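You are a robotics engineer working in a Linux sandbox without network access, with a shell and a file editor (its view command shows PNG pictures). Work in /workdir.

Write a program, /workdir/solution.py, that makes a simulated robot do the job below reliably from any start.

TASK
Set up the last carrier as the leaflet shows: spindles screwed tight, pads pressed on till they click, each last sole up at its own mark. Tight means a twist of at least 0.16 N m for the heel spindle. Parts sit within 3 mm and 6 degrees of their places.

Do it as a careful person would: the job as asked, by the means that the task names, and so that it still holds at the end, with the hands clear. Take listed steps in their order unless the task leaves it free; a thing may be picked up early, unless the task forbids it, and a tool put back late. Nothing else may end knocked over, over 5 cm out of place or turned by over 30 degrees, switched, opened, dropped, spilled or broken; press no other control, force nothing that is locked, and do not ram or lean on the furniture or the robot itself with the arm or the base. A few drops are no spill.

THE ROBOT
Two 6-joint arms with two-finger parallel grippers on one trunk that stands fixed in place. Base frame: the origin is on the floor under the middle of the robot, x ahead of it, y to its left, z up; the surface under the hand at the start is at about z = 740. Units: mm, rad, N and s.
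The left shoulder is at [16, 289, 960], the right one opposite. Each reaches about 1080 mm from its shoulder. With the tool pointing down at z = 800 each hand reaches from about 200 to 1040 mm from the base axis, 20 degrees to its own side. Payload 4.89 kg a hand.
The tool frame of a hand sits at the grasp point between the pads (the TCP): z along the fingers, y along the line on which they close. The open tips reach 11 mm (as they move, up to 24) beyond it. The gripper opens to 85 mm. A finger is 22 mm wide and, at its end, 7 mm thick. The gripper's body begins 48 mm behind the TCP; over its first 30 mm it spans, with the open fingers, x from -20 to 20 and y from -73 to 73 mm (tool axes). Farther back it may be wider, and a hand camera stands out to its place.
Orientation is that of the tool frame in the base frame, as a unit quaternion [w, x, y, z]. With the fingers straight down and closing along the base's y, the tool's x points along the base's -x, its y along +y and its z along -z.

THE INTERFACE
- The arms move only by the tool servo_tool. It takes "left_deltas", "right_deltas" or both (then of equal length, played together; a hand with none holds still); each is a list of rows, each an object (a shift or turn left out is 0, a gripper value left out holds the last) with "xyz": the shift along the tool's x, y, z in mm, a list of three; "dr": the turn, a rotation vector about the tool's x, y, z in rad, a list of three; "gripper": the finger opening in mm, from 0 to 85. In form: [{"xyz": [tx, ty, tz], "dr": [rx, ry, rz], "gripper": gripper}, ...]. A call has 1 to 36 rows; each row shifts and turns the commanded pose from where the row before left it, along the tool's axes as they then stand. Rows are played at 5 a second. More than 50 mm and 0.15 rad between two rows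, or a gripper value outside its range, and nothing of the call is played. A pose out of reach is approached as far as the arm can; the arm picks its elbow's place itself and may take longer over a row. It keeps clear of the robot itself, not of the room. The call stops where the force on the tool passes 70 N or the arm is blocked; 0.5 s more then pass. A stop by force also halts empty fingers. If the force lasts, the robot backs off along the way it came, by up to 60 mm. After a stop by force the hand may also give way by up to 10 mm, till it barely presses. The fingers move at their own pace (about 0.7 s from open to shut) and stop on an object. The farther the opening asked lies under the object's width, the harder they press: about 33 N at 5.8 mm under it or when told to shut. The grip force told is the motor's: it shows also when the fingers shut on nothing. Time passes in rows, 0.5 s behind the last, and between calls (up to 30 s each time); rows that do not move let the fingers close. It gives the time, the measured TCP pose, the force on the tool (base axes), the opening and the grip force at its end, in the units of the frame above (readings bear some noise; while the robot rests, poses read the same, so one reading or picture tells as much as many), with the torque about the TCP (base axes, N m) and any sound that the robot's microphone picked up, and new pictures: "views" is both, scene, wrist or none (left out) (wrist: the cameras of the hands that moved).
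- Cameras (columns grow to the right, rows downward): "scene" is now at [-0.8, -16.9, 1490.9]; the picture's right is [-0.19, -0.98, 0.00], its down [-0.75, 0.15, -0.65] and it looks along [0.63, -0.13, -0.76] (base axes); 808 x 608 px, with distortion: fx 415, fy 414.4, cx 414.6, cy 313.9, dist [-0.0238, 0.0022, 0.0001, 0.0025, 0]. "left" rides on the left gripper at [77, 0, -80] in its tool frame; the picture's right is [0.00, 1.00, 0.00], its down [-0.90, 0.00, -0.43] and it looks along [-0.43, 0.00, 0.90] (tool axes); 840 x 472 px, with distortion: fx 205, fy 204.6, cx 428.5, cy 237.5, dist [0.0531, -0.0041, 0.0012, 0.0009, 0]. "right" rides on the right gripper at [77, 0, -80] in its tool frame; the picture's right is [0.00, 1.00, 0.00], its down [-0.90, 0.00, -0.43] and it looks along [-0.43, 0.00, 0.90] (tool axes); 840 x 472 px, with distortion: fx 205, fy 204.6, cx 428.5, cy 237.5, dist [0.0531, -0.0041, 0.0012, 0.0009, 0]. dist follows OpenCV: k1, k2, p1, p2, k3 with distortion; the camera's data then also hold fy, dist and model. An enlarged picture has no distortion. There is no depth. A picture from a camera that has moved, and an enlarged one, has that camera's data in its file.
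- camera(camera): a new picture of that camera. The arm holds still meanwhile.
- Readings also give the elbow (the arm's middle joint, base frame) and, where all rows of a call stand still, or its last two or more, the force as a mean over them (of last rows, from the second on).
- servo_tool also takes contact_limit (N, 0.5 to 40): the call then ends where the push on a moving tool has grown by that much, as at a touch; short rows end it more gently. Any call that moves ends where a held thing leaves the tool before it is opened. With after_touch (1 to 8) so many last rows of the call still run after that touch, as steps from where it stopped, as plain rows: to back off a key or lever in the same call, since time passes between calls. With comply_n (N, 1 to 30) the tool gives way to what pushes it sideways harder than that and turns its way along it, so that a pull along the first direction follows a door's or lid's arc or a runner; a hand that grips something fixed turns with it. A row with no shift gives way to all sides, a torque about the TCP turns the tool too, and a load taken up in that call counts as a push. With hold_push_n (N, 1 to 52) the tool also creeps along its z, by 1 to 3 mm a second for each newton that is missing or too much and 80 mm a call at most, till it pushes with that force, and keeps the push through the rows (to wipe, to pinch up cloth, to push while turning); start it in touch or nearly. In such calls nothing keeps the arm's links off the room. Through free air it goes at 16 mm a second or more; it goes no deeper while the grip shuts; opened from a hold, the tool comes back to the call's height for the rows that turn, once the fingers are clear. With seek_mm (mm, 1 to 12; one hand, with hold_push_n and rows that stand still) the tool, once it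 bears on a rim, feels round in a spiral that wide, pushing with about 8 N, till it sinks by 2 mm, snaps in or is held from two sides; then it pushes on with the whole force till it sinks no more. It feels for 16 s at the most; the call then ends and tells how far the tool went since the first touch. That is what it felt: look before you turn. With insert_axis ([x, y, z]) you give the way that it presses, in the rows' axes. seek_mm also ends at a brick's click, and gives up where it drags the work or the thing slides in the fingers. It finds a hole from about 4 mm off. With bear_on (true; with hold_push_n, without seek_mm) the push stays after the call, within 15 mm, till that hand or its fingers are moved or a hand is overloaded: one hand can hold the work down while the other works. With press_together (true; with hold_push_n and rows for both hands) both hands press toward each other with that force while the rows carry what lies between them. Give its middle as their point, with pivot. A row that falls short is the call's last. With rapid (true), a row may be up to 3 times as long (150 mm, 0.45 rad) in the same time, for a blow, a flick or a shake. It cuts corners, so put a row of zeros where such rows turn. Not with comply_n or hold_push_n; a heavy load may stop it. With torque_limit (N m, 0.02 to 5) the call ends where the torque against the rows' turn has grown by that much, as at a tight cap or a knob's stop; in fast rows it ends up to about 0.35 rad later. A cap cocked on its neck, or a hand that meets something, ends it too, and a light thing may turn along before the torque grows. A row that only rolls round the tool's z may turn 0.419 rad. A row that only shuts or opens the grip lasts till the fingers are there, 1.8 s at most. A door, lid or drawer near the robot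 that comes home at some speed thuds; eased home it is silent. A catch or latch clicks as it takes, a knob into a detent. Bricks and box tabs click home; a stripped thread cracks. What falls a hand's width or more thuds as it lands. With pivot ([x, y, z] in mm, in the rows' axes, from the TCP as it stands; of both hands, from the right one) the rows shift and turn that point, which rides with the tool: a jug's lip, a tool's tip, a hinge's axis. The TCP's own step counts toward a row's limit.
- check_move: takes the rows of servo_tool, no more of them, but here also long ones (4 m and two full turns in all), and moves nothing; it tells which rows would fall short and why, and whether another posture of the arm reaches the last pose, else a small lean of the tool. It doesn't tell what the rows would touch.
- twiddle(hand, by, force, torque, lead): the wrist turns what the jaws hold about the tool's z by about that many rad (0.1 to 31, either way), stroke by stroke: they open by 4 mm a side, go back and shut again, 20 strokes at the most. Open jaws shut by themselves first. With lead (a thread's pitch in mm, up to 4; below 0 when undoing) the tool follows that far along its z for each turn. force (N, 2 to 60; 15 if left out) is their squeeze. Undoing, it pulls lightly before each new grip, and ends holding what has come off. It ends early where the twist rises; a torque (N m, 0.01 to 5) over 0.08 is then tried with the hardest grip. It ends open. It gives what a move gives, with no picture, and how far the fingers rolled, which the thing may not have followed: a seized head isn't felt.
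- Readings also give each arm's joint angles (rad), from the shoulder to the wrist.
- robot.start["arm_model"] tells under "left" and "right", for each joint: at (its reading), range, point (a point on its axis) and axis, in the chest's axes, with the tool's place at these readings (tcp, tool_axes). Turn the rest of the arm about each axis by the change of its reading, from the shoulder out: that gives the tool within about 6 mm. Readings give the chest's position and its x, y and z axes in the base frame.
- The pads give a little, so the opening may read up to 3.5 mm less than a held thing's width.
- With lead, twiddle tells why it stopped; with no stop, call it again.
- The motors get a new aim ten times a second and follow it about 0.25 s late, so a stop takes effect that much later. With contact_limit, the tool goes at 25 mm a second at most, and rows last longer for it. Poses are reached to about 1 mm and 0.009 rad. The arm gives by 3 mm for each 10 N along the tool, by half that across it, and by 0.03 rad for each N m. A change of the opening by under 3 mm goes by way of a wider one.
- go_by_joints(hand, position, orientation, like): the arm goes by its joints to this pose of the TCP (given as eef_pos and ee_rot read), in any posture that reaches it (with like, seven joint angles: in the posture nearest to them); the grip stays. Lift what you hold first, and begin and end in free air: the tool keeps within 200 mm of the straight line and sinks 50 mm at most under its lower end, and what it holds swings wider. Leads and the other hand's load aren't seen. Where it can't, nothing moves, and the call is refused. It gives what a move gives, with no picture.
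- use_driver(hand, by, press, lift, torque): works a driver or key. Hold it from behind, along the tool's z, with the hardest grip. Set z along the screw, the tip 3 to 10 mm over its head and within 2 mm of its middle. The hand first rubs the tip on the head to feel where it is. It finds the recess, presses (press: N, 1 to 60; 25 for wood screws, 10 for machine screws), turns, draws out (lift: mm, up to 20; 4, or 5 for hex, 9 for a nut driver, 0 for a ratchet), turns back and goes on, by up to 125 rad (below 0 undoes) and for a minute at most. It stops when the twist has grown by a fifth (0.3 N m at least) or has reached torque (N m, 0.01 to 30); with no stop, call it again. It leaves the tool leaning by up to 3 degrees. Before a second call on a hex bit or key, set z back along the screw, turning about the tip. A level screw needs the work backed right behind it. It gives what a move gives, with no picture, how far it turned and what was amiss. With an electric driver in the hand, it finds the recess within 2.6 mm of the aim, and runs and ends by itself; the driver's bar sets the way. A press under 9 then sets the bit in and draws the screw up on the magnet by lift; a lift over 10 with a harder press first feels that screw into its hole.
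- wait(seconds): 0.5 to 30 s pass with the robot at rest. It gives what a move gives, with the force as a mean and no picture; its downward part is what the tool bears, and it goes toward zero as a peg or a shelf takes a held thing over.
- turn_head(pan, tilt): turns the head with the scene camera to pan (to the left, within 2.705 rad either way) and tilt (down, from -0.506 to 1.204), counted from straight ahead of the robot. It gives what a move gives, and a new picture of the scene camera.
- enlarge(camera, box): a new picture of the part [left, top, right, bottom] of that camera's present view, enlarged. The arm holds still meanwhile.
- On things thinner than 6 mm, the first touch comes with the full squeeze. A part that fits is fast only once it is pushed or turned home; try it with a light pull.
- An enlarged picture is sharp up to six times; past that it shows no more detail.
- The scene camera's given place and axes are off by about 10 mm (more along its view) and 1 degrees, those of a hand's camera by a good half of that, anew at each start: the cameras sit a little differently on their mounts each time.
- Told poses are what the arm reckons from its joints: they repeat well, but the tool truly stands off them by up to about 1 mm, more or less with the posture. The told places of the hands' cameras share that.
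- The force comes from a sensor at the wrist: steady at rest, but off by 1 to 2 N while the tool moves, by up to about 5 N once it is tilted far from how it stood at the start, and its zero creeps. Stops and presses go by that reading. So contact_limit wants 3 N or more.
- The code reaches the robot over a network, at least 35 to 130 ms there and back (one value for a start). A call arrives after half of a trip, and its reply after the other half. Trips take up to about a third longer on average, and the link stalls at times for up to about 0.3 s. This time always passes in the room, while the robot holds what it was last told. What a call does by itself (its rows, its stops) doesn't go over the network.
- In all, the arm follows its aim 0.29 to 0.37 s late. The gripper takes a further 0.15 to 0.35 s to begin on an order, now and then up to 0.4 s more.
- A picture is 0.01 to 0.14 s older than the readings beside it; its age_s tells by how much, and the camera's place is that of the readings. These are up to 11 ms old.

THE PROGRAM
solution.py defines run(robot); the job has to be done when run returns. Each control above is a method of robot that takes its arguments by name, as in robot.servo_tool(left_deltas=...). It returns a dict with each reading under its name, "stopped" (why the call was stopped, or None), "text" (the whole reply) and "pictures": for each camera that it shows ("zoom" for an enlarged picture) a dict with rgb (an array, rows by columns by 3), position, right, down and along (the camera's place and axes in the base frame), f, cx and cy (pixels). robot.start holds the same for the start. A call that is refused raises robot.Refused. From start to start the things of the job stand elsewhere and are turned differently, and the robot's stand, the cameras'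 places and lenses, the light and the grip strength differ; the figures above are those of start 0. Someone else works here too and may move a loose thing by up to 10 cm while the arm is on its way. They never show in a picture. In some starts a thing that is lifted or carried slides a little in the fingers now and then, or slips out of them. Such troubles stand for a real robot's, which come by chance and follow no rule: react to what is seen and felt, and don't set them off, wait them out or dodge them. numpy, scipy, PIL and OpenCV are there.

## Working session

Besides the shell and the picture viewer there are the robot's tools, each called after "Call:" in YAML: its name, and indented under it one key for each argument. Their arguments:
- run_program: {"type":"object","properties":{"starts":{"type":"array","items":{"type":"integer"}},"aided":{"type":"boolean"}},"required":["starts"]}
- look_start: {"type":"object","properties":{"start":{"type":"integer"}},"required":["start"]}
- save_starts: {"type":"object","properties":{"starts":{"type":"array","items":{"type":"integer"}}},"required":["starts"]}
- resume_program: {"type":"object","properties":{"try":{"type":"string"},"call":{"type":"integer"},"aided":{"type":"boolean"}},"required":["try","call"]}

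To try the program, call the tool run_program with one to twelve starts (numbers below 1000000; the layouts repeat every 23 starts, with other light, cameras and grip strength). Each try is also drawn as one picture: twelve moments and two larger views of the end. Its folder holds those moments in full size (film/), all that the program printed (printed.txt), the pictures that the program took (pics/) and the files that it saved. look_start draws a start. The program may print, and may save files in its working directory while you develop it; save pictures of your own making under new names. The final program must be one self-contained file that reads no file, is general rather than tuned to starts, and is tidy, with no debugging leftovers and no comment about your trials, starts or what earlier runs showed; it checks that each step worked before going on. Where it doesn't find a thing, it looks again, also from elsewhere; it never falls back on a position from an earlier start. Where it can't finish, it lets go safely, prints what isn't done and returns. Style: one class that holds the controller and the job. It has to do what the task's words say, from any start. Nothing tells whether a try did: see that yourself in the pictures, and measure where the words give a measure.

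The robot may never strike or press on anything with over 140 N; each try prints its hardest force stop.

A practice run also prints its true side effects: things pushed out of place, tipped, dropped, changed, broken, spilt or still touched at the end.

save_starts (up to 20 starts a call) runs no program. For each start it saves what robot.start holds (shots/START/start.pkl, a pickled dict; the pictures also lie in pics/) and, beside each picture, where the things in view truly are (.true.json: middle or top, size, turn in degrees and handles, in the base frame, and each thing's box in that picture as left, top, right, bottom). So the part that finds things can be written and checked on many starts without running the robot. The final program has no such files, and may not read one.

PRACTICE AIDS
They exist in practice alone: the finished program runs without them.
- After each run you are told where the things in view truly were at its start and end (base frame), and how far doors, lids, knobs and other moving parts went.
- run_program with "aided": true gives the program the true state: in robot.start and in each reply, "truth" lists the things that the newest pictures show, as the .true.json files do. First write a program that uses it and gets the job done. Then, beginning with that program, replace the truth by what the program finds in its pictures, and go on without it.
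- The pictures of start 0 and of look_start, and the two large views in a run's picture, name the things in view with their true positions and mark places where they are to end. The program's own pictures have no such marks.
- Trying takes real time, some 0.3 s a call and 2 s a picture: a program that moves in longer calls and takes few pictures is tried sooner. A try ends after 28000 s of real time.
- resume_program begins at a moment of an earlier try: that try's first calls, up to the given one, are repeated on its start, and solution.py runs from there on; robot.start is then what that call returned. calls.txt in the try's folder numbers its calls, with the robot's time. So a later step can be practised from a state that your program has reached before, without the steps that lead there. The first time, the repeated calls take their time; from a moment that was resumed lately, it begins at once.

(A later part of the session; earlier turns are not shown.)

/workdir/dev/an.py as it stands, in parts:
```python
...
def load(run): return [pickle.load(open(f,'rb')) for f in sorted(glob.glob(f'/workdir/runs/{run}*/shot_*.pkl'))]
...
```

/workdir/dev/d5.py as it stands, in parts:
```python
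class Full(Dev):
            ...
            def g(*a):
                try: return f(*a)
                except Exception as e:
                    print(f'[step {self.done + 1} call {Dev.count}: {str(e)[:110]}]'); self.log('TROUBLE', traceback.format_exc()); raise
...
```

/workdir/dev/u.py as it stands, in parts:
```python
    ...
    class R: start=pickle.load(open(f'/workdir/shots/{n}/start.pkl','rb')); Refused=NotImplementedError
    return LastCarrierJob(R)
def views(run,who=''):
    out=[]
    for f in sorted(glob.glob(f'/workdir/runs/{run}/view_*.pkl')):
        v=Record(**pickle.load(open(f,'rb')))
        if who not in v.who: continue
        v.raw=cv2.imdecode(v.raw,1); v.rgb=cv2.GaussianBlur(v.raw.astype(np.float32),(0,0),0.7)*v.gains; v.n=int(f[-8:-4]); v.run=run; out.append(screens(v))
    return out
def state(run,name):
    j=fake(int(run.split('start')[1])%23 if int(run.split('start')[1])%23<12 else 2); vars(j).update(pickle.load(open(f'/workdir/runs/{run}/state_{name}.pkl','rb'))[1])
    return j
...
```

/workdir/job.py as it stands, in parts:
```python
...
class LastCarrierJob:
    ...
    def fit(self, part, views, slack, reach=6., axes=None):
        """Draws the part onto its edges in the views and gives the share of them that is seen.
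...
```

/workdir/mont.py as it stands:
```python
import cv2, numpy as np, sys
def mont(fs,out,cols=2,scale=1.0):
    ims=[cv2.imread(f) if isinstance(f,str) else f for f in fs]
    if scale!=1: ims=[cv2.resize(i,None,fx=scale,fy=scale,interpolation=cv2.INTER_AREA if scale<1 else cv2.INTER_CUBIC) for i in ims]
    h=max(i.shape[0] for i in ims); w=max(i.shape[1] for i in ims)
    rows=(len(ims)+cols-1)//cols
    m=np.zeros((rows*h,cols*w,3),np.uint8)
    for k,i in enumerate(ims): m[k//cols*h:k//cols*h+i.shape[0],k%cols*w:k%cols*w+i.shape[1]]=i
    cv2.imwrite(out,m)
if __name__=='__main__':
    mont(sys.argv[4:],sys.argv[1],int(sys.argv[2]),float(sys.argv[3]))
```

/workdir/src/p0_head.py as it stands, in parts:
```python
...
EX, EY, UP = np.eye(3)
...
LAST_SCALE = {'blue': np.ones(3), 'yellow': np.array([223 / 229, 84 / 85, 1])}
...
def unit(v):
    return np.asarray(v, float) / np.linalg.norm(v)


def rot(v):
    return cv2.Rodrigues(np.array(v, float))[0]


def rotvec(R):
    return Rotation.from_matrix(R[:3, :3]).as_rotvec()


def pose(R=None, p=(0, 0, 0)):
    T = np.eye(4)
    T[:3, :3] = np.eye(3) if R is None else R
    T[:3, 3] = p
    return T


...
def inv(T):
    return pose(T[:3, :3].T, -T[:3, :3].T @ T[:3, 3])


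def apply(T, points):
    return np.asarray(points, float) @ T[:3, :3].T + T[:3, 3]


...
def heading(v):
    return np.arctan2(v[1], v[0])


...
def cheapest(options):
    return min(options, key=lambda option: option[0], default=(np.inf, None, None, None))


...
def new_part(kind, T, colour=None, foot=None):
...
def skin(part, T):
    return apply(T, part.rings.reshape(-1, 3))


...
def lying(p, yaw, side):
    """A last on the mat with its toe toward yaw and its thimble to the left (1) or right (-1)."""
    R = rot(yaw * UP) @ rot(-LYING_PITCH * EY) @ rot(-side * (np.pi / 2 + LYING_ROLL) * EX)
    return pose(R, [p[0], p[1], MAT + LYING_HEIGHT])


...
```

View /tmp/a.png

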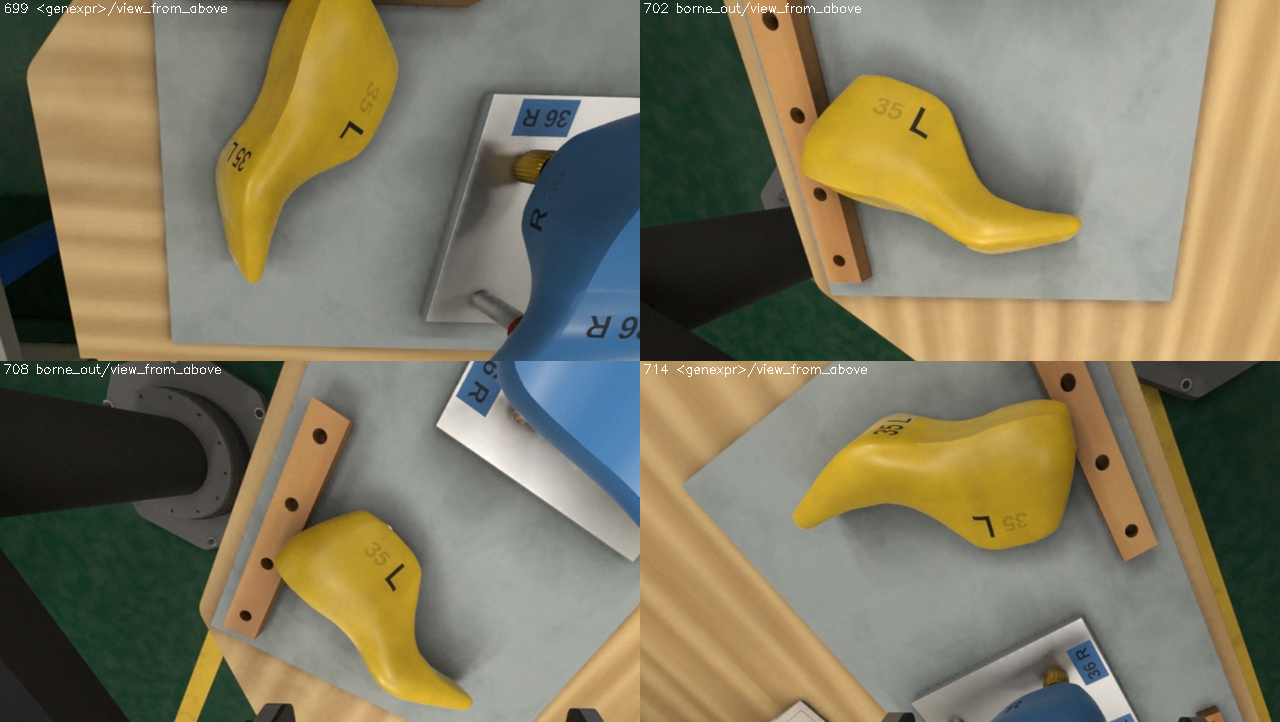

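```bash
cd /workdir/dev; cat > h3.py <<'EOF'
from u import *
from scipy.spatial import ConvexHull
for run in ('024_start33','024_start26'):
    j=state(run,'15'); last=[p for p in j.parts if p.kind=='last' and p.column==-156][0]
    print('orig',last.pose[:3,:3], last.foot)
    vs=[v for v in views(run,'view_from_above') if (695<v.n<715 if '33' in run else 765<v.n<777)]
    t=[apply(inv(vs[0].frame),t['centre']) for t in vs[0].truth if 'left-foot yellow' in t['name']][0]
    best=[]
    for side in (1,-1):
      for yaw in (1.0,1.15,1.3):
        last.pose=lying(t,yaw,side)
        for r in (14,8,4): q=j.fit(last,vs,[15,15,8,0.2,0.2,0.2],r)
        best.append((-q,last.pose,side))
    q,T,side=cheapest(best); R=T[:3,:3]
    yaw=heading(R[:,0]); pitch=np.arcsin(R[2,0]); M=(rot(yaw*UP)@rot(-pitch*EY)).T@R
    print(run,q,side,T[:3,3],t,'yaw',yaw,'pitch',pitch,'roll',abs(rotvec(M)[0])-np.pi/2,'low',skin(last,T)[:,2].min())
for colour in LAST_SCALE:
  last=new_part('last',np.eye(4),colour,'R'); P=last.rings.reshape(-1,3)
  # volume centroid
  A=[];C=[]
  for ring in last.rings:
    y,z=ring[:,1],ring[:,2]; cr=y*np.roll(z,-1)-np.roll(y,-1)*z; a=cr.sum()/2; A.append(abs(a)); C.append([ring[0,0],((y+np.roll(y,-1))*cr).sum()/6/a,((z+np.roll(z,-1))*cr).sum()/6/a])
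  A=np.array(A);C=np.array(C);w=A*np.gradient(C[:,0]); com=w@C/w.sum(); print('com',com)
  rng=np.random.default_rng(0); res=[]
  for k in range(300):
    n=unit(rng.normal(size=3))
    for step in np.geomspace(0.08,0.001,150):
        h=(P-com)@n; i=h.argmin(); g=(P[i]-com); g=g-n*(g@n); n=unit(n+step*g/max(np.linalg.norm(g),1e-6))
    res.append(np.r_[n,-(P@n).min()])
  res=np.array(res); done=[]
  for r in res:
    if all(np.linalg.norm(r[:3]-d[:3])>0.1 for d in done): done.append(r); print(colour,r, 'share',(np.linalg.norm(res[:,:3]-r[:3],axis=1)<0.1).mean(),'pitch',np.arcsin(r[0]).round(3),'roll',np.arctan2(-r[2],abs(r[1])).round(3))
EOF
python3 h3.py; grep -h "slipped\|not seen in the hand" ../runs/0*/printed.txt | grep -o "\[step [0-9]* call [0-9]*: [^]]*\]" | grep "slipped\|not seen in the hand" | sort | uniq -c
```

```text
bash:  8915 Killed                     python3 h3.py
```

```bash
cd /workdir/dev; python3 - <<'EOF'
s=open('u.py').read()
s=s.replace("def views(run,who=''):","def views(run,who='',lo=0,hi=9999):").replace("        v=Record(**pickle.load(open(f,'rb')))\n","        if not lo<=int(f[-8:-4])<=hi: continue\n        v=Record(**pickle.load(open(f,'rb')))\n")
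open('u.py','w').write(s)
s=open('h3.py').read()
s=s.replace("vs=[v for v in views(run,'view_from_above') if (695<v.n<715 if '33' in run else 765<v.n<777)]","vs=views(run,'view_from_above',*((695,715) if '33' in run else (765,777)))")
open('h3.py','w').write(s)
EOF
python3 h3.py; grep -o "\[step [0-9]* call [0-9]*: [^]]*\]" ../runs/0*/printed.txt | grep "slipped\|not seen in the hand" | cut -c9- | uniq | head -40; df -h /workdir | tail -1
```

```text
orig [[ 0.14  0.18  0.97]
 [ 0.98 -0.13 -0.12]
 [ 0.11  0.97 -0.2 ]] L
024_start33 -0.9214884024852383 1 [365.91 -56.45  14.59] [365.78 -57.44  17.03] yaw 1.1578219813653345 pitch -0.05082976679534666 roll 0.38417526552070136 low -11.623753332445673
orig [[ 0.14  0.19  0.97]
 [ 0.98 -0.13 -0.11]
 [ 0.11  0.97 -0.2 ]] L
024_start26 -0.9269936537127935 1 [352.7  -60.21  15.32] [352.74 -59.37  14.45] yaw 1.275800638901781 pitch -0.09487557645221552 roll 0.42463706673327195 low -11.678023793782012
com [-15.2    1.41 -12.86]
blue [-0.   -0.    1.   48.36] share 0.25 pitch -0.004 roll -1.571
blue [ 0.11 -0.97 -0.23 30.04] share 0.26 pitch 0.109 roll 0.235
blue [ 0.06  0.96 -0.26 27.48] share 0.27666666666666667 pitch 0.064 roll 0.263
blue [-0.29  0.   -0.96 38.16] share 0.08 pitch -0.289 roll 1.571
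blue [ 0.06 -0.54  0.84 59.3 ] share 0.006666666666666667 pitch 0.062 roll -1.003
blue [ 0.11 -0.89  0.45 52.81] share 0.0033333333333333335 pitch 0.109 roll -0.471
blue [-0.22 -0.37 -0.9  41.96] share 0.0033333333333333335 pitch -0.224 roll 1.184
blue [ 0.13 -0.99  0.06 39.99] share 0.006666666666666667 pitch 0.131 roll -0.059
blue [-0.03  0.93 -0.37 26.02] share 0.016666666666666666 pitch -0.029 roll 0.379
blue [-0.13  0.82 -0.56 30.  ] share 0.006666666666666667 pitch -0.132 roll 0.6
blue [ 0.09  0.99 -0.11 32.84] share 0.006666666666666667 pitch 0.093 roll 0.113
blue [ 0.11  0.97  0.19 44.35] share 0.013333333333333334 pitch 0.114 roll -0.196
blue [ 0.01 -0.13  0.99 52.57] share 0.01 pitch 0.013 roll -1.437
blue [ 0.05  0.45  0.89 58.81] share 0.006666666666666667 pitch 0.049 roll -1.107
blue [ 0.13 -0.99 -0.05 36.29] share 0.013333333333333334 pitch 0.127 roll 0.05
blue [ 0.1  -0.82  0.56 55.62] share 0.0033333333333333335 pitch 0.097 roll -0.597
blue [ 0.02  0.25  0.97 55.58] share 0.01 pitch 0.025 roll -1.315
blue [ 0.01 -0.9  -0.43 32.59] share 0.006666666666666667 pitch 0.007 roll 0.447
blue [ 0.13 -0.97  0.2  44.79] share 0.006666666666666667 pitch 0.129 roll -0.198
blue [ 0.1   0.86  0.51 54.36] share 0.0033333333333333335 pitch 0.097 roll -0.537
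blue [-0.2   0.65 -0.73 35.02] share 0.0033333333333333335 pitch -0.197 roll 0.843
blue [ 0.09  0.79  0.61 56.91] share 0.0033333333333333335 pitch 0.089 roll -0.66
blue [ 0.07  0.64  0.76 59.31] share 0.0033333333333333335 pitch 0.073 roll -0.869
blue [-0.09  0.89 -0.44 26.5 ] share 0.006666666666666667 pitch -0.088 roll 0.461
blue [ 0.11  0.94  0.31 48.25] share 0.006666666666666667 pitch 0.11 roll -0.316
blue [-0.1  -0.72 -0.69 39.22] share 0.0033333333333333335 pitch -0.105 roll 0.763
com [-14.81   1.4  -12.86]
yellow [-0.    0.    1.   48.37] share 0.25 pitch -0.005 roll -1.571
yellow [ 0.11 -0.96 -0.25 29.25] share 0.26 pitch 0.107 roll 0.249
yellow [ 0.07  0.96 -0.26 27.17] share 0.27666666666666667 pitch 0.065 roll 0.26
yellow [-0.29  0.   -0.96 38.08] share 0.08 pitch -0.297 roll 1.571
yellow [ 0.06 -0.52  0.85 59.03] share 0.006666666666666667 pitch 0.061 roll -1.02
yellow [ 0.12 -0.91  0.4  51.11] share 0.0033333333333333335 pitch 0.116 roll -0.419
yellow [-0.23 -0.38 -0.9  41.84] share 0.0033333333333333335 pitch -0.228 roll 1.173
yellow [ 0.13 -0.99  0.02 38.1 ] share 0.006666666666666667 pitch 0.132 roll -0.017
yellow [-0.03  0.93 -0.36 25.78] share 0.02 pitch -0.025 roll 0.37
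yellow [-0.13  0.82 -0.55 29.58] share 0.006666666666666667 pitch -0.133 roll 0.588
yellow [ 0.09  0.98 -0.15 30.88] share 0.006666666666666667 pitch 0.088 roll 0.155
yellow [ 0.11  0.98  0.14 41.85] share 0.013333333333333334 pitch 0.115 roll -0.137
yellow [ 0.02 -0.19  0.98 53.85] share 0.01 pitch 0.018 roll -1.384
yellow [ 0.03  0.28  0.96 55.99] share 0.013333333333333334 pitch 0.028 roll -1.289
yellow [ 0.13 -0.99 -0.09 34.56] share 0.013333333333333334 pitch 0.129 roll 0.086
yellow [ 0.1   0.99 -0.05 34.76] share 0.0033333333333333335 pitch 0.103 roll 0.051
yellow [ 0.1  -0.85  0.52 54.24] share 0.0033333333333333335 pitch 0.105 roll -0.545
yellow [ 0.01 -0.91 -0.41 31.93] share 0.006666666666666667 pitch 0.011 roll 0.428
yellow [ 0.13 -0.98  0.16 43.17] share 0.006666666666666667 pitch 0.132 roll -0.162
yellow [ 0.1   0.88  0.47 52.86] share 0.006666666666666667 pitch 0.101 roll -0.491
yellow [ 0.06  0.51  0.86 59.05] share 0.0033333333333333335 pitch 0.057 roll -1.032
yellow [-0.19  0.67 -0.71 34.47] share 0.0033333333333333335 pitch -0.195 roll 0.816
yellow [ 0.08  0.68  0.72 58.66] share 0.0033333333333333335 pitch 0.078 roll -0.814
yellow [ 0.11  0.96  0.26 46.35] share 0.006666666666666667 pitch 0.114 roll -0.268
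yellow [-0.11 -0.73 -0.68 38.95] share 0.0033333333333333335 pitch -0.107 roll 0.752
/dev/vda        252G   12G   70G  15% /
```

```bash
cd /workdir; grep -o "\[step [0-9]* call [0-9]*: [^]]*\]" runs/0*/printed.txt | cut -c6- | sed 's/printed.txt://' | awk -F': ' '{k=$2; if(k!=p) print; p=k}' | cut -c1-150 | tail -60; sed -n 1,159p src/p2_vision.py | head -0; cat src/p3_fit.py
```

```text
019_start0/[step 12 call 434: the post is not seen in its place]
019_start0/[step 15 call 564: the left arm did not get to its goal]
019_start1/[step 14 call 500: the last does not go down on its spindle]
019_start1/[step 14 call 552: a last was not found again]
019_start10/[step 4 call 414: the spindle does not get tight]
019_start10/[step 4 call 800: the spindle is not between the fingers]
019_start2/[step 8 call 497: no post can be brought there]
019_start3/[step 4 call 262: the left arm was stopped: stopped in row 7 (left hand): the held thing left the tool; the commanded pose is no]
019_start3/[step 4 call 269: no spindle can be brought there]
019_start5/[step 6 call 539: no post can be brought there]
019_start7/[step 15 call 555: the right arm did not get to its goal]
019_start9/[step 12 call 505: the pad does not go in]
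019_start9/[step 12 call 533: the pad did not click]
021_start1/[step 1 call 120: the thread does not catch]
021_start10/[step 16 call 650: the last cannot be set in as it is held]
021_start10/[step 16 call 750: the last does not sit right on its spindle]
021_start10/[step 16 call 840: a last was not found again]
021_start11/[step 17 call 771: the last does not sit right on its spindle]
021_start11/[step 17 call 869: a last was not found again]
021_start3/[step 5 call 342: the post cannot be set in as it is held]
021_start3/[step 5 call 434: the right arm was stopped: stopped in row 13 (right hand): the held thing left the tool; the commanded pose is]
021_start3/[step 7 call 578: no post can be brought there]
021_start4/[step 3 call 213: the left arm was stopped: stopped in row 7 (left hand): the held thing left the tool; the commanded pose is no]
021_start4/[step 13 call 550: the tag is not seen on its seat]
021_start4/[step 15 call 736: the last does not go on its spindle]
021_start5/[step 17 call 998: the last does not sit right on its spindle]
021_start6/[step 13 call 542: the tag is not seen on its seat]
022_start2/[step 4 call 291: the tag does not go in]
022_start2/[step 5 call 387: the last jams on its spindle]
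022_start2/[step 5 call 447: the last does not go on its spindle]
022_start2/[step 5 call 534: the last does not sit right on its spindle]
022_start6/[step 4 call 300: the tag does not go in]
024_start23/[step 5 call 336: the right arm was stopped: stopped in row 19 (right hand): the held thing left the tool; the commanded pose is]
024_start23/[step 8 call 434: the post cannot be set in as it is held]
024_start23/[step 17 call 771: the left arm did not get to its goal]
024_start26/[step 16 call 738: the last does not go on its spindle]
024_start26/[step 16 call 751: the last cannot be set in as it is held]
024_start26/[step 16 call 1057: the last cannot be brought within reach]
024_start27/[step 5 call 341: the post cannot be set in as it is held]
024_start28/[step 1 call 70: the left arm was stopped: stopped in row 7 (left hand): the held thing left the tool; the commanded pose is no]
024_start28/[step 5 call 391: the post cannot be set in as it is held]
024_start32/[step 11 call 493: no pad can be brought there]
024_start33/[step 5 call 342: the post cannot be set in as it is held]
024_start33/[step 16 call 682: the last cannot be set in as it is held]
024_start33/[step 16 call 1769: the last cannot be brought within reach]

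    # ---------------------------------------------------------------- matching parts to pictures

    @staticmethod
    def in_sight(view, points):
        """Which points lie within the view and behind neither hand."""
        pixels, local = project(view, points), apply(inv(view.pose), points)
        free = (local[:, 2] > 20) & (pixels > 3).all(1) & (pixels < np.array(view.rgb.shape[1::-1]) - 4).all(1)
        for tool, boxes in view.screens:
            start, eye = apply(inv(tool), local)[:, None, None], inv(tool)[:3, 3]
            shares = (boxes[:8] + [[-0.5], [0.5]] - start) / (eye - start + 1e-9)
            free &= ~(shares.min(2).max(2).clip(0) < shares.max(2).min(2).clip(None, 1)).any(1)
        return free

    def contour(self, part, T, view):
        """The part's edges as the view shows them: points, directions across them and lengths."""
        edges = part.bare if T[2, 2] < 0.9 else part.edges
        ray = apply(inv(T), view.pose[:3, 3]) - edges.at
        one, two = ((ray * normal).sum(1) > 0 for normal in (edges.one, edges.two))
        keep = (one != two) | (one & edges.sharp & (part.kind != 'last'))
        ray = ray[keep] / np.linalg.norm(ray[keep], axis=1, keepdims=True)
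        outward, run = (edges.one + edges.two)[keep], edges.run[keep]
        across = np.where(edges.sharp[keep, None], np.cross(run, ray), np.cross(np.cross(ray, outward), ray))
        across *= np.sign((across * outward).sum(1, keepdims=True))
        across /= np.linalg.norm(across, axis=1, keepdims=True) + 1e-9
        return Record(at=apply(T, edges.at[keep]), across=across @ T[:3, :3].T, outer=(one != two)[keep],
                      length=np.abs((run * np.cross(across, ray)).sum(1)))

    def contrast(self, part, edge, inner, outer):
        """How much the colours on the two sides of each edge point look like the part's edge."""
        step = np.linalg.norm(inner - outer, axis=-1) / (np.linalg.norm(inner + outer, axis=-1) / 2 + 30)
        if part.kind in ('pad', 'last'):
            within, beyond = tint(inner, part.colour), tint(outer, part.colour)
            step *= np.where(edge.outer[:, None], (within - beyond).clip(0), within * beyond)
        return np.nan_to_num(step)

    def fit(self, part, views, slack, reach=6., axes=None):
        """Draws the part onto its edges in the views and gives the share of them that is seen.

        slack tells how far it may shift along and turn about the axes, reach how far to search.
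        """
        pivot = pose(p=apply(part.pose, part.middle)) if axes is None else axes
        start, x, stiffness = inv(pivot) @ part.pose, np.zeros(6), np.diag(1 / np.square(slack))
        for span in np.geomspace(reach, 1.2, 9):
            normal, pull, seen, total = stiffness.copy(), -stiffness @ x, 0., 1e-6
            for view in views:
                edge = self.contour(part, part.pose, view)
                length = edge.length * self.in_sight(view, edge.at)
                pixel = np.linalg.norm(pivot[:3, 3] - view.pose[:3, 3]) / view.f
                offsets, gap = np.linspace(-1, 1, 25) * (span + pixel), max(0.6, 1.3 * pixel, span / 6)
                sides = [sample(view.rgb, project(view, edge.at[:, None] + (offsets + side)[:, None]
                                                  * edge.across[:, None])) for side in (-gap, gap)]
                strength = self.contrast(part, edge, *sides)
                peak = (strength * np.exp(-0.5 * (offsets / offsets[-1]) ** 2)).argmax(1)
                top = strength[np.arange(len(peak)), peak]
                ridge = (strength - 0.7 * top[:, None]).clip(1e-9) * (np.abs(offsets - offsets[peak, None]) <= gap)
                miss = (ridge * offsets).sum(1) / ridge.sum(1)
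                found = length * np.minimum(top / 0.1, 1) ** 2 * (peak % 24 > 0)
                weight = found / (1 + (2.5 * miss / offsets[-1]) ** 2) ** 2 / (0.3 + pixel) ** 2 / 5
                across = edge.across @ pivot[:3, :3]
                slopes = np.c_[across, np.cross(apply(inv(pivot), edge.at) - x[:3], across)]
                normal += slopes.T @ (slopes * weight[:, None])
                pull += slopes.T @ (weight * miss)
                seen += found[np.abs(miss) < 0.5 + pixel].sum()
                total += max(length.sum(), 0.4 * edge.length.sum())
            x += np.linalg.solve(normal, pull)
            part.pose = pivot @ twist(x) @ start
        return seen / total

    def has_colour(self, part, view):
        if not part.colour:
            return True
        hull = cv2.convexHull(project(view, apply(part.pose, part.edges.at)).astype(np.int32))
        inside = cv2.fillConvexPoly(np.zeros(view.rgb.shape[:2], np.uint8), hull, 1) > 0
        return inside.any() and tint(view.rgb[inside], part.colour).mean() > part.share

    def scan(self, part, view, rests, step):
        """Poses, the likeliest first, at which the view may show the part in one of its ways of resting."""
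        hits, tile = [], 20 * step
        shifts = grid((-tile / 2,) * 2, (tile / 2 - step,) * 2, step).reshape(-1, 3)
        near = cv2.blur(tint(view.rgb, part.colour), (25, 25)) if part.colour else None
        for spot in grid(*TABLE_TOP + tile / 2, tile).reshape(-1, 3):
            around = spot + shifts + apply(rests[0], part.middle)[2] * UP
            visible = self.in_sight(view, around)
            if part.colour:
                visible &= sample(near, project(view, around)[None])[0] > part.share / 3
            for rest in rests if visible.any() else ():
                T = shifted(rest, spot - apply(rest, part.middle) * [1, 1, 0])
                edge = self.contour(part, T, view)
                picks = np.searchsorted(np.cumsum(edge.length), np.linspace(0, edge.length.sum(), 50)[1:-1])
                edge = Record(**{name: values[picks] for name, values in vars(edge).items()})
                points = edge.at[:, None] + shifts[visible]
                weight = self.in_sight(view, edge.at + shifts[visible].mean(0)) / len(picks)

                def score(direction):
                    sides = (sample(view.rgb, project(view, points + side * direction[:, None]))
                             for side in (-0.8 * step, 0.8 * step))
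                    return weight @ np.minimum(self.contrast(part, edge, *sides) / 0.2, 1)

                scores = score(edge.across) - score(np.cross(edge.across, unit(view.pose[:3, 3] - T[:3, 3])))
                hits += [(scores[i], shifted(T, shifts[visible][i])) for i in np.flatnonzero(scores > 0.2)]
        return [T for _, T in sorted(hits, key=lambda hit: -hit[0])]

    @staticmethod
    def ink(views, points):
        """How much of its outline's rectangle the letter in a patch of points fills; an R beats an L."""
        shares = []
        for view in views:
            grey = sample(view.rgb.max(2), project(view, points))
            if np.isnan(grey).any():
                continue
            for blob in blobs(grey < np.percentile(grey, (2, 70)).mean(), 60):
                x, y, w, h = blob.box
                sides = cv2.minAreaRect(np.argwhere(blob.labels == blob.index).astype(np.float32))[1]
                if (min(x, y) > 0 and x + w < grey.shape[1] and y + h < grey.shape[0]
                        and 21 < max(sides) < 55 and min(sides) > 0.42 * max(sides)):
                    shares.append(blob.area / (sides[0] + 1) / (sides[1] + 1))
                    break
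        return np.median(shares) if shares else None
```

```bash
cd /workdir; ./lg 024_start23 762 790 | cut -c1-330; echo; ./lg 024_start32 478 520 | cut -c1-170
```

```text
762 travel/move l 27 [-426.8 21.1 120.4] F [0.1 1.2 -0.2] w 85.0 0.0
763 look left approach/view_of
 fit settle last 0.73 [-410.23 4.66 19.57] moved [-0.67 0.37 -0.04] [0 0 -0.01]
764 approach/move l 6 [-427.4 21.6 74.7] F [-0.1 1.1 0] w 85.0 0.0
765 pick/feel l 10 {7} [-427.0 21.8 26.5] F [-0.1 1.1 -0.3] w 85.0 0.0
766 pick/move l 3 [-427.1 21.9 26.5] F [-0.3 1.2 -0.2] w 85.0 0.1
767 take/fingers l 2 [-428.0 21.2 29.8] F [-1.3 0.5 2.1] w 61.9 30.2
768 rise/move l 9 [-427.1 22.5 76.2] F [-0.2 1.1 -6] w 61.9 30.3
770 travel/move l 36 [88.4 56.7 278.3] F [-0.4 1.6 -5.9] w 55.6 32.0
771 travel/move l 22 [299.4 20.8 104.9] F [-17.9 18.3 43.6] w 59.1 32.0
TROUBLE Traceback (most recent call last):
772 free_hands/fingers l 2 [299.5 20.7 104.3] F [-16.5 17.9 40.4] w 59.1 31.6
773 take_stock/free_hands l 16 {15} [304.9 18.8 156.7] F [-0.8 2.3 -5.8] w 59.1 31.2
775 travel/move l 4 [297.7 19.0 99.6] F [-19 14.9 32.7] w 59.5 31.6
TROUBLE Traceback (most recent call last):
776 free_hands/fingers l 2 [297.9 18.9 99.1] F [-19.2 15.9 33.3] w 59.5 32.3
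777 take_stock/free_hands l 16 {15} [303.4 16.3 154.9] F [-0.3 1.9 -5.6] w 59.5 31.8
779 travel/move l 4 [306.3 13.5 74.3] F [-6.3 6 5.3] w 59.5 31.5
780 lay_down/move l 4 [304.6 13.6 64.1] F [-3.1 3.8 0.5] w 59.5 31.9
781 lay_down/feel l 17 {5} [305.8 13.9 63.5] F [-1.4 1.8 -3.9] w 59.5 31.3 TOUCH3 
782 let_go/fingers l 2 [306.3 12.5 64.4] F [-0.8 2.1 -1.3] w 84.7 0.0
783 rise/move l 4 [306.3 12.6 124.4] F [-0.8 1.6 -0.3] w 84.7 0.1
785 travel/move l 25 [52.8 -10.2 152.4] F [-0.1 -0.2 0.3] w 84.7 0.1
786 look left inspect/view_of
 fit relocate spindle 0.79 [52.33 -52.64 0] moved [-0.22 0.31 0] [0 0 0]
788 travel/move l 26 [-361.3 -760.6 354.6] F [0.1 -0.9 0.3] w 84.7 0.1
790 travel/move r 14 [305.5 14.1 120.4] F [-0.1 0 0.1] w 84.7 0.0

478 look right approach/view_of
 fit settle pad 0.96 [-20.2 -224.58 -12] moved [-0.04 1.56 0] [0 0 0]
480 travel/move r 5 [-20.5 -224.4 120.4] F [-0.2 -0.9 -0.7] w 44.4 0.1
481 look right approach/view_of
 fit settle pad 0.55 [-19.89 -224.85 -12] moved [0.31 -0.27 0] [0 0 0]
 fit settle pad 0.97 [-19.99 -222.72 -14.08] moved [0.22 -1.78 0.02] [-0.02 0 0]
483 travel/move r 6 [-19.6 -233.6 119.9] F [0 0.2 -0.2] w 44.4 0.0
484 look right approach/view_of
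 fit settle pad 1.00 [-20.36 -225.05 -12] moved [-0.36 0.98 0] [0 0 0]
486 travel/move r 6 [-21.1 -225.4 120.6] F [-0.1 -1 -0.9] w 44.4 0.0
487 look right approach/view_of
 fit settle pad 0.57 [-19.96 -224.96 -12] moved [0.41 0.1 0] [0 0 0]
 fit settle pad 0.97 [-20.11 -222.73 -14.08] moved [0.25 -1.32 0.03] [-0.02 0 0]
489 travel/move r 6 [-19.6 -233.2 120.1] F [0.1 0.2 -0.4] w 44.4 0.1
490 look right approach/view_of
 fit settle pad 0.98 [-20.22 -225.05 -12] moved [-0.09 0.99 0] [0 0 0]
492 travel/move r 6 [-20.5 -224.7 119.2] F [-0.2 -1.1 -0.8] w 44.4 0.0
493 look right approach/view_of
 fit settle pad 0.55 [-19.85 -225.19 -12] moved [0.37 -0.14 0] [0 0 0]
 fit settle pad 0.97 [-19.97 -223.13 -14.09] moved [0.27 -1.72 0.03] [-0.02 0 0]
TROUBLE Traceback (most recent call last):
494 free_hands/fingers r 2 [-20.5 -224.7 119.2] F [-0.3 -0.7 -0.8] w 60.4 0.1
495 take_stock/free_hands r 16 {15} [-20.5 -225.0 199.4] F [0.1 -0.6 -0.6] w 60.4 0.1
497 travel/move r 8 [-0.6 -31.4 338] F [0.2 -0.6 -0.2] w 85.2 0.0
498 look right follow_plate/view_from_above
 fit follow_plate plate 0.95 [-0.37 0.35 0] moved [-0.37 0.35 0] [0 0 0]
500 travel/move r 9 [-20.2 -228.6 120.4] F [-0.2 -0.8 -0.6] w 44.4 0.0
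501 look right approach/view_of
 fit settle pad 0.81 [-20.26 -223.73 -12] moved [-0.26 2.23 0] [0 0 0]
 fit settle pad 0.98 [-20.25 -222.75 -14.09] moved [-0.26 -0.44 0.01] [-0.02 0 0]
502 approach/move r 7 [-20.3 -228.3 61.4] F [-0.2 -0.4 -0.1] w 44.4 0.1
503 pick/feel r 10 {7} [-20.6 -228.0 13.2] F [-0.1 -0.9 -0.4] w 44.4 0.0
504 pick/move r 3 [-19.7 -227.4 13.2] F [-0.2 -0.6 -0.4] w 44.4 0.0
505 take/fingers r 2 [-19.7 -227.1 12.6] F [-0.3 -0.7 -0.4] w 30.0 41.2
506 rise/move r 6 [-19.7 -227.3 38] F [-0.2 -0.7 -0.9] w 30.0 41.8
508 travel/move r 12 [56.3 81.8 136.7] F [0.3 -0.7 -0.2] w 30.0 41.7
509 look right set_pad/line_up
 sight check_hold pad 0.89 in tool [1.31 0.15 27.58] moved [-0.02 0.15 -0.08] [0 0 0]
 fit relocate post 0.81 [52.51 78.61 0] moved [0.25 1.39 0] [0 0 0]
510 line_up/move r 3 [58.6 84.3 136.9] F [0.3 -1 -0.4] w 30.0 42.0
511 line_up/feel r 7 {6} [58.9 85.5 104.4] F [0.4 -0.8 0.1] w 30.0 42.0
512 insert/move r 4 [57.9 84.6 101.6] F [0.3 -0.6 -0.2] w 30.0 41.7
513 insert/feel r 7 {10.0} [58.9 84.8 89] F [-1.6 -1.2 4.6] w 30.0 41.2 heard: snap
514 let_go/fingers r 2 [58.9 84.8 89] F [0.2 -0.6 0.2] w 44.0 0.0
515 rise/move r 5 [58.5 83.9 151.6] F [0.6 -1 -0.6] w 44.0 0.2
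516 look right confirm/view_of
 fit seen_at pad 0.97 [52.88 77.79 63] moved [0.37 -0.81 0] [0 0 0]
SAVED 11 at call 516
518 travel/move r 10 [164.0 -225.7 121] F [0.3 -0.5 -0.3] w 44.0 0.2
519 look right approach/view_of
 fit settle pad 0.79 [163.94 -223 -12] moved [0.56 0.92 0] [0 0 0]
 fit settle pad 0.98 [163.95 -222.01 -13.94] moved [0.57 -2 0.02] [0.02 0 0]
520 approach/move r 7 [163.8 -227.2 60.2] F [0 -0.5 -0.3] w 43.6 0.1
```

```bash
cd /workdir; for r in 23 25 27 29 30 32 34; do echo "== $r: thread feels $(grep -c 'thread_on/feel' runs/024_start$r/log.txt) push $(grep -c 'push_home/press' runs/024_start$r/log.txt) straighten $(grep -c 'straighten/fingers' runs/024_start$r/log.txt) remeasure $(grep -c 'check_last/measure' runs/024_start$r/log.txt)"; grep 'sight measure_last' runs/024_start$r/log.txt | awk '{$1="";$2="";$3="";$4=""; print}' | sed 's/in tool//; s/  */ /g' | awk 'NR<=12'| cut -c1-100 | grep -v "^ *0.[0-9]* \[ *[12][0-9]\." ; grep "seen_at last" runs/024_start$r/log.txt | tail -4 | cut -c20-130; done
```

```text
== 23: thread feels 7 push 7 straighten 0 remeasure 0
 0.84 [-23.9 0.44 28.92] moved [-0.06 0.3 -0.21] [-0.01 0.01 0. ]
 0.90 [-24.42 0.35 28.51] moved [0.13 0.33 0.2 ] [-0.01 0.01 0. ]
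 0.81 [-24.12 -0.8 28.37] moved [-0.37 -0.37 0.52] [ 0.01 -0. -0.01]
 0.70 [-23.19 -0.01 28.48] moved [-0.06 -0.18 0.14] [-0.01 -0. 0. ]
 0.71 [-23.22 -0.07 28.53] moved [-0.09 -0.23 0.19] [-0.01 -0. 0. ]
at last 0.94 [-155.23   15.38   79.24] moved [-0.03 -0.51  0.24] [-0.  0.  0.]
at last 0.96 [-53.24  15.57  79.36] moved [-0.65 -0.69  0.36] [-0.    0.    0.01]
at last 0.92 [52.87 18.35 79.46] moved [ 0.24 -0.08  0.44] [-0.02 -0.01 -0.  ]
at last 0.86 [155.28  19.    78.99] moved [-0.34  0.33 -0.01] [-0.01 -0.    0.  ]
== 25: thread feels 9 push 12 straighten 2 remeasure 0
 0.92 [-23.91 1.31 27.14] moved [ 0.27 0.64 -0.1 ] [-0.01 0.01 -0. ]
 0.93 [-23.66 1.03 28.79] moved [-0.11 0.4 0.48] [-0.01 0. 0. ]
 0.87 [-32.52 -0.83 29.82] moved [-0.16 -0.62 0.01] [-0.01 -0. -0.02]
 0.82 [-25.42 -0.51 28. ] moved [-0.52 -0.19 0.1 ] [ 0. -0.02 -0. ]
at last 0.91 [-155.12   14.71   79.2 ] moved [ 0.34 -1.94  0.19] [-0.  0.  0.]
at last 0.96 [-53.9   15.78  79.19] moved [-0.84 -0.31  0.19] [-0.01 -0.    0.01]
at last 0.92 [52.19 18.16 78.92] moved [-0.3   0.13 -0.09] [-0.01 -0.01  0.  ]
at last 0.85 [154.87  18.44  78.66] moved [-0.18  0.29 -0.34] [-0.01 -0.01  0.  ]
== 27: thread feels 9 push 8 straighten 0 remeasure 2
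 0.88 [-22.53 1.45 28.86] moved [0.95 0.42 0.41] [-0. 0.01 -0. ]
 0.61 [-28.42 1.46 31.77] moved [-5.89 0. 2.9 ] [-0. 0.01 0. ]
 0.63 [-28.52 1.45 31.62] moved [-5.99 -0. 2.75] [-0. 0. 0.]
 0.90 [-23.39 1.1 29.42] moved [0.34 0.22 0.35] [-0. 0.01 0. ]
 0.89 [-24.76 -0.84 28.57] moved [ 0.06 0.1 -0.03] [-0.01 -0.01 -0. ]
 0.81 [-25.21 -0.52 28.82] moved [-0.4 0.42 0.02] [-0.02 -0.01 -0. ]
at last 0.94 [-155.61   15.9    78.98] moved [ 0.16 -0.68 -0.03] [-0.01  0.   -0.  ]
at last 0.93 [-54.15  15.98  78.84] moved [-1.07 -0.56 -0.17] [-0.01  0.    0.02]
at last 0.88 [53.8  17.41 78.83] moved [ 1.49 -1.15 -0.18] [-0.01 -0.   -0.01]
at last 0.92 [154.16  18.92  78.81] moved [-0.92  0.58 -0.19] [-0.02 -0.01  0.01]
== 29: thread feels 7 push 9 straighten 0 remeasure 0
 0.86 [-22.98 1.06 28. ] moved [ 0.44 0.78 -0.38] [-0.01 0.01 0. ]
 0.85 [-23.51 0.69 28.85] moved [0.25 0.05 0.65] [-0.01 0.01 0.01]
 0.94 [-24.13 0.19 28.6 ] moved [-0.09 0.17 0.11] [-0.01 -0.01 -0. ]
 0.85 [-25.35 0.43 27.42] moved [-0.99 0.21 -0.18] [-0.03 -0.01 -0.01]
at last 0.95 [-155.08   15.74   79.08] moved [ 0.41 -0.51  0.08] [-0.01 -0.   -0.  ]
at last 0.93 [-53.45  16.21  78.99] moved [-0.9  -0.26 -0.02] [-0.01  0.01  0.  ]
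at last 0.92 [53.42 17.03 78.87] moved [ 0.84 -1.08 -0.14] [-0.01 -0.   -0.01]
at last 0.92 [154.38  17.88  78.65] moved [-0.66 -0.37 -0.35] [-0.01 -0.    0.  ]
== 30: thread feels 5 push 7 straighten 1 remeasure 0
 0.83 [-24.52 -0.25 27.4 ] moved [-0.24 -0.26 -0.4 ] [ 0.01 -0.01 -0.01]
 0.77 [-24.6 0.57 27.86] moved [ 0.28 -0.34 -0.12] [ 0.03 -0.02 -0. ]
at last 0.95 [-155.68   15.15   78.23] moved [-1.12 -0.02 -0.77] [-0.01 -0.01  0.01]
at last 0.93 [-52.43  15.13  79.05] moved [-0.33 -0.67  0.04] [-0.01  0.    0.01]
at last 0.97 [54.3  18.37 78.97] moved [ 0.78  0.64 -0.03] [-0.   -0.01 -0.  ]
at last 0.95 [154.91  18.45  78.13] moved [-0.7   0.43 -0.87] [-0.02 -0.    0.01]
== 32: thread feels 8 push 9 straighten 0 remeasure 0
 0.82 [-24.08 1.41 28.67] moved [0.17 0.35 0.09] [-0.01 0.01 0.01]
 0.83 [-24.14 1.41 29. ] moved [-0.37 0.5 0.65] [-0.01 0. 0. ]
 0.79 [-24.25 -0.26 28.64] moved [ 0.43 -0.28 0.55] [-0.01 0. 0. ]
 0.68 [-23.92 -0.35 29.05] moved [ 0.01 -0.27 1.17] [-0.01 0. 0.01]
 0.69 [-23.93 -0.32 29.06] moved [-0. -0.24 1.19] [-0.01 0. 0.01]
at last 0.95 [-155.08   16.56   78.72] moved [ 0.94 -0.39 -0.28] [-0.01  0.   -0.  ]
at last 0.96 [-53.17  16.79  78.73] moved [-0.2   0.   -0.28] [-0.01  0.01  0.01]
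at last 0.88 [53.66 18.22 78.44] moved [ 1.46 -0.72 -0.56] [-0.01 -0.   -0.  ]
at last 0.92 [154.95  19.3   78.43] moved [ 0.    0.68 -0.58] [-0.01  0.01 -0.  ]
== 34: thread feels 10 push 9 straighten 1 remeasure 0
 0.89 [-23.14 0.92 27.87] moved [0.69 0.62 0.31] [-0.01 0.01 -0. ]
 0.87 [-23.96 1.51 27.94] moved [-0.07 1.24 0.09] [ 0. 0.01 -0.01]
 0.86 [-24.76 -1.03 28.89] moved [-0.15 0.29 0.03] [-0.01 -0.01 -0. ]
 0.74 [-23.48 -1.12 28.61] moved [ 0.15 -0.2 0.12] [-0.02 -0.01 0. ]
at last 0.91 [-154.64   14.95   78.82] moved [ 0.17 -1.25 -0.18] [-0.01 -0.    0.  ]
at last 0.93 [-51.59  15.41  79.58] moved [ 0.65 -0.72  0.57] [-0.01  0.   -0.01]
at last 0.91 [53.55 17.77 79.12] moved [ 0.5  -0.58  0.11] [-0.02 -0.    0.01]
at last 0.90 [155.94  18.32  78.7 ] moved [ 0.09 -0.21 -0.3 ] [-0.01  0.   -0.01]
```

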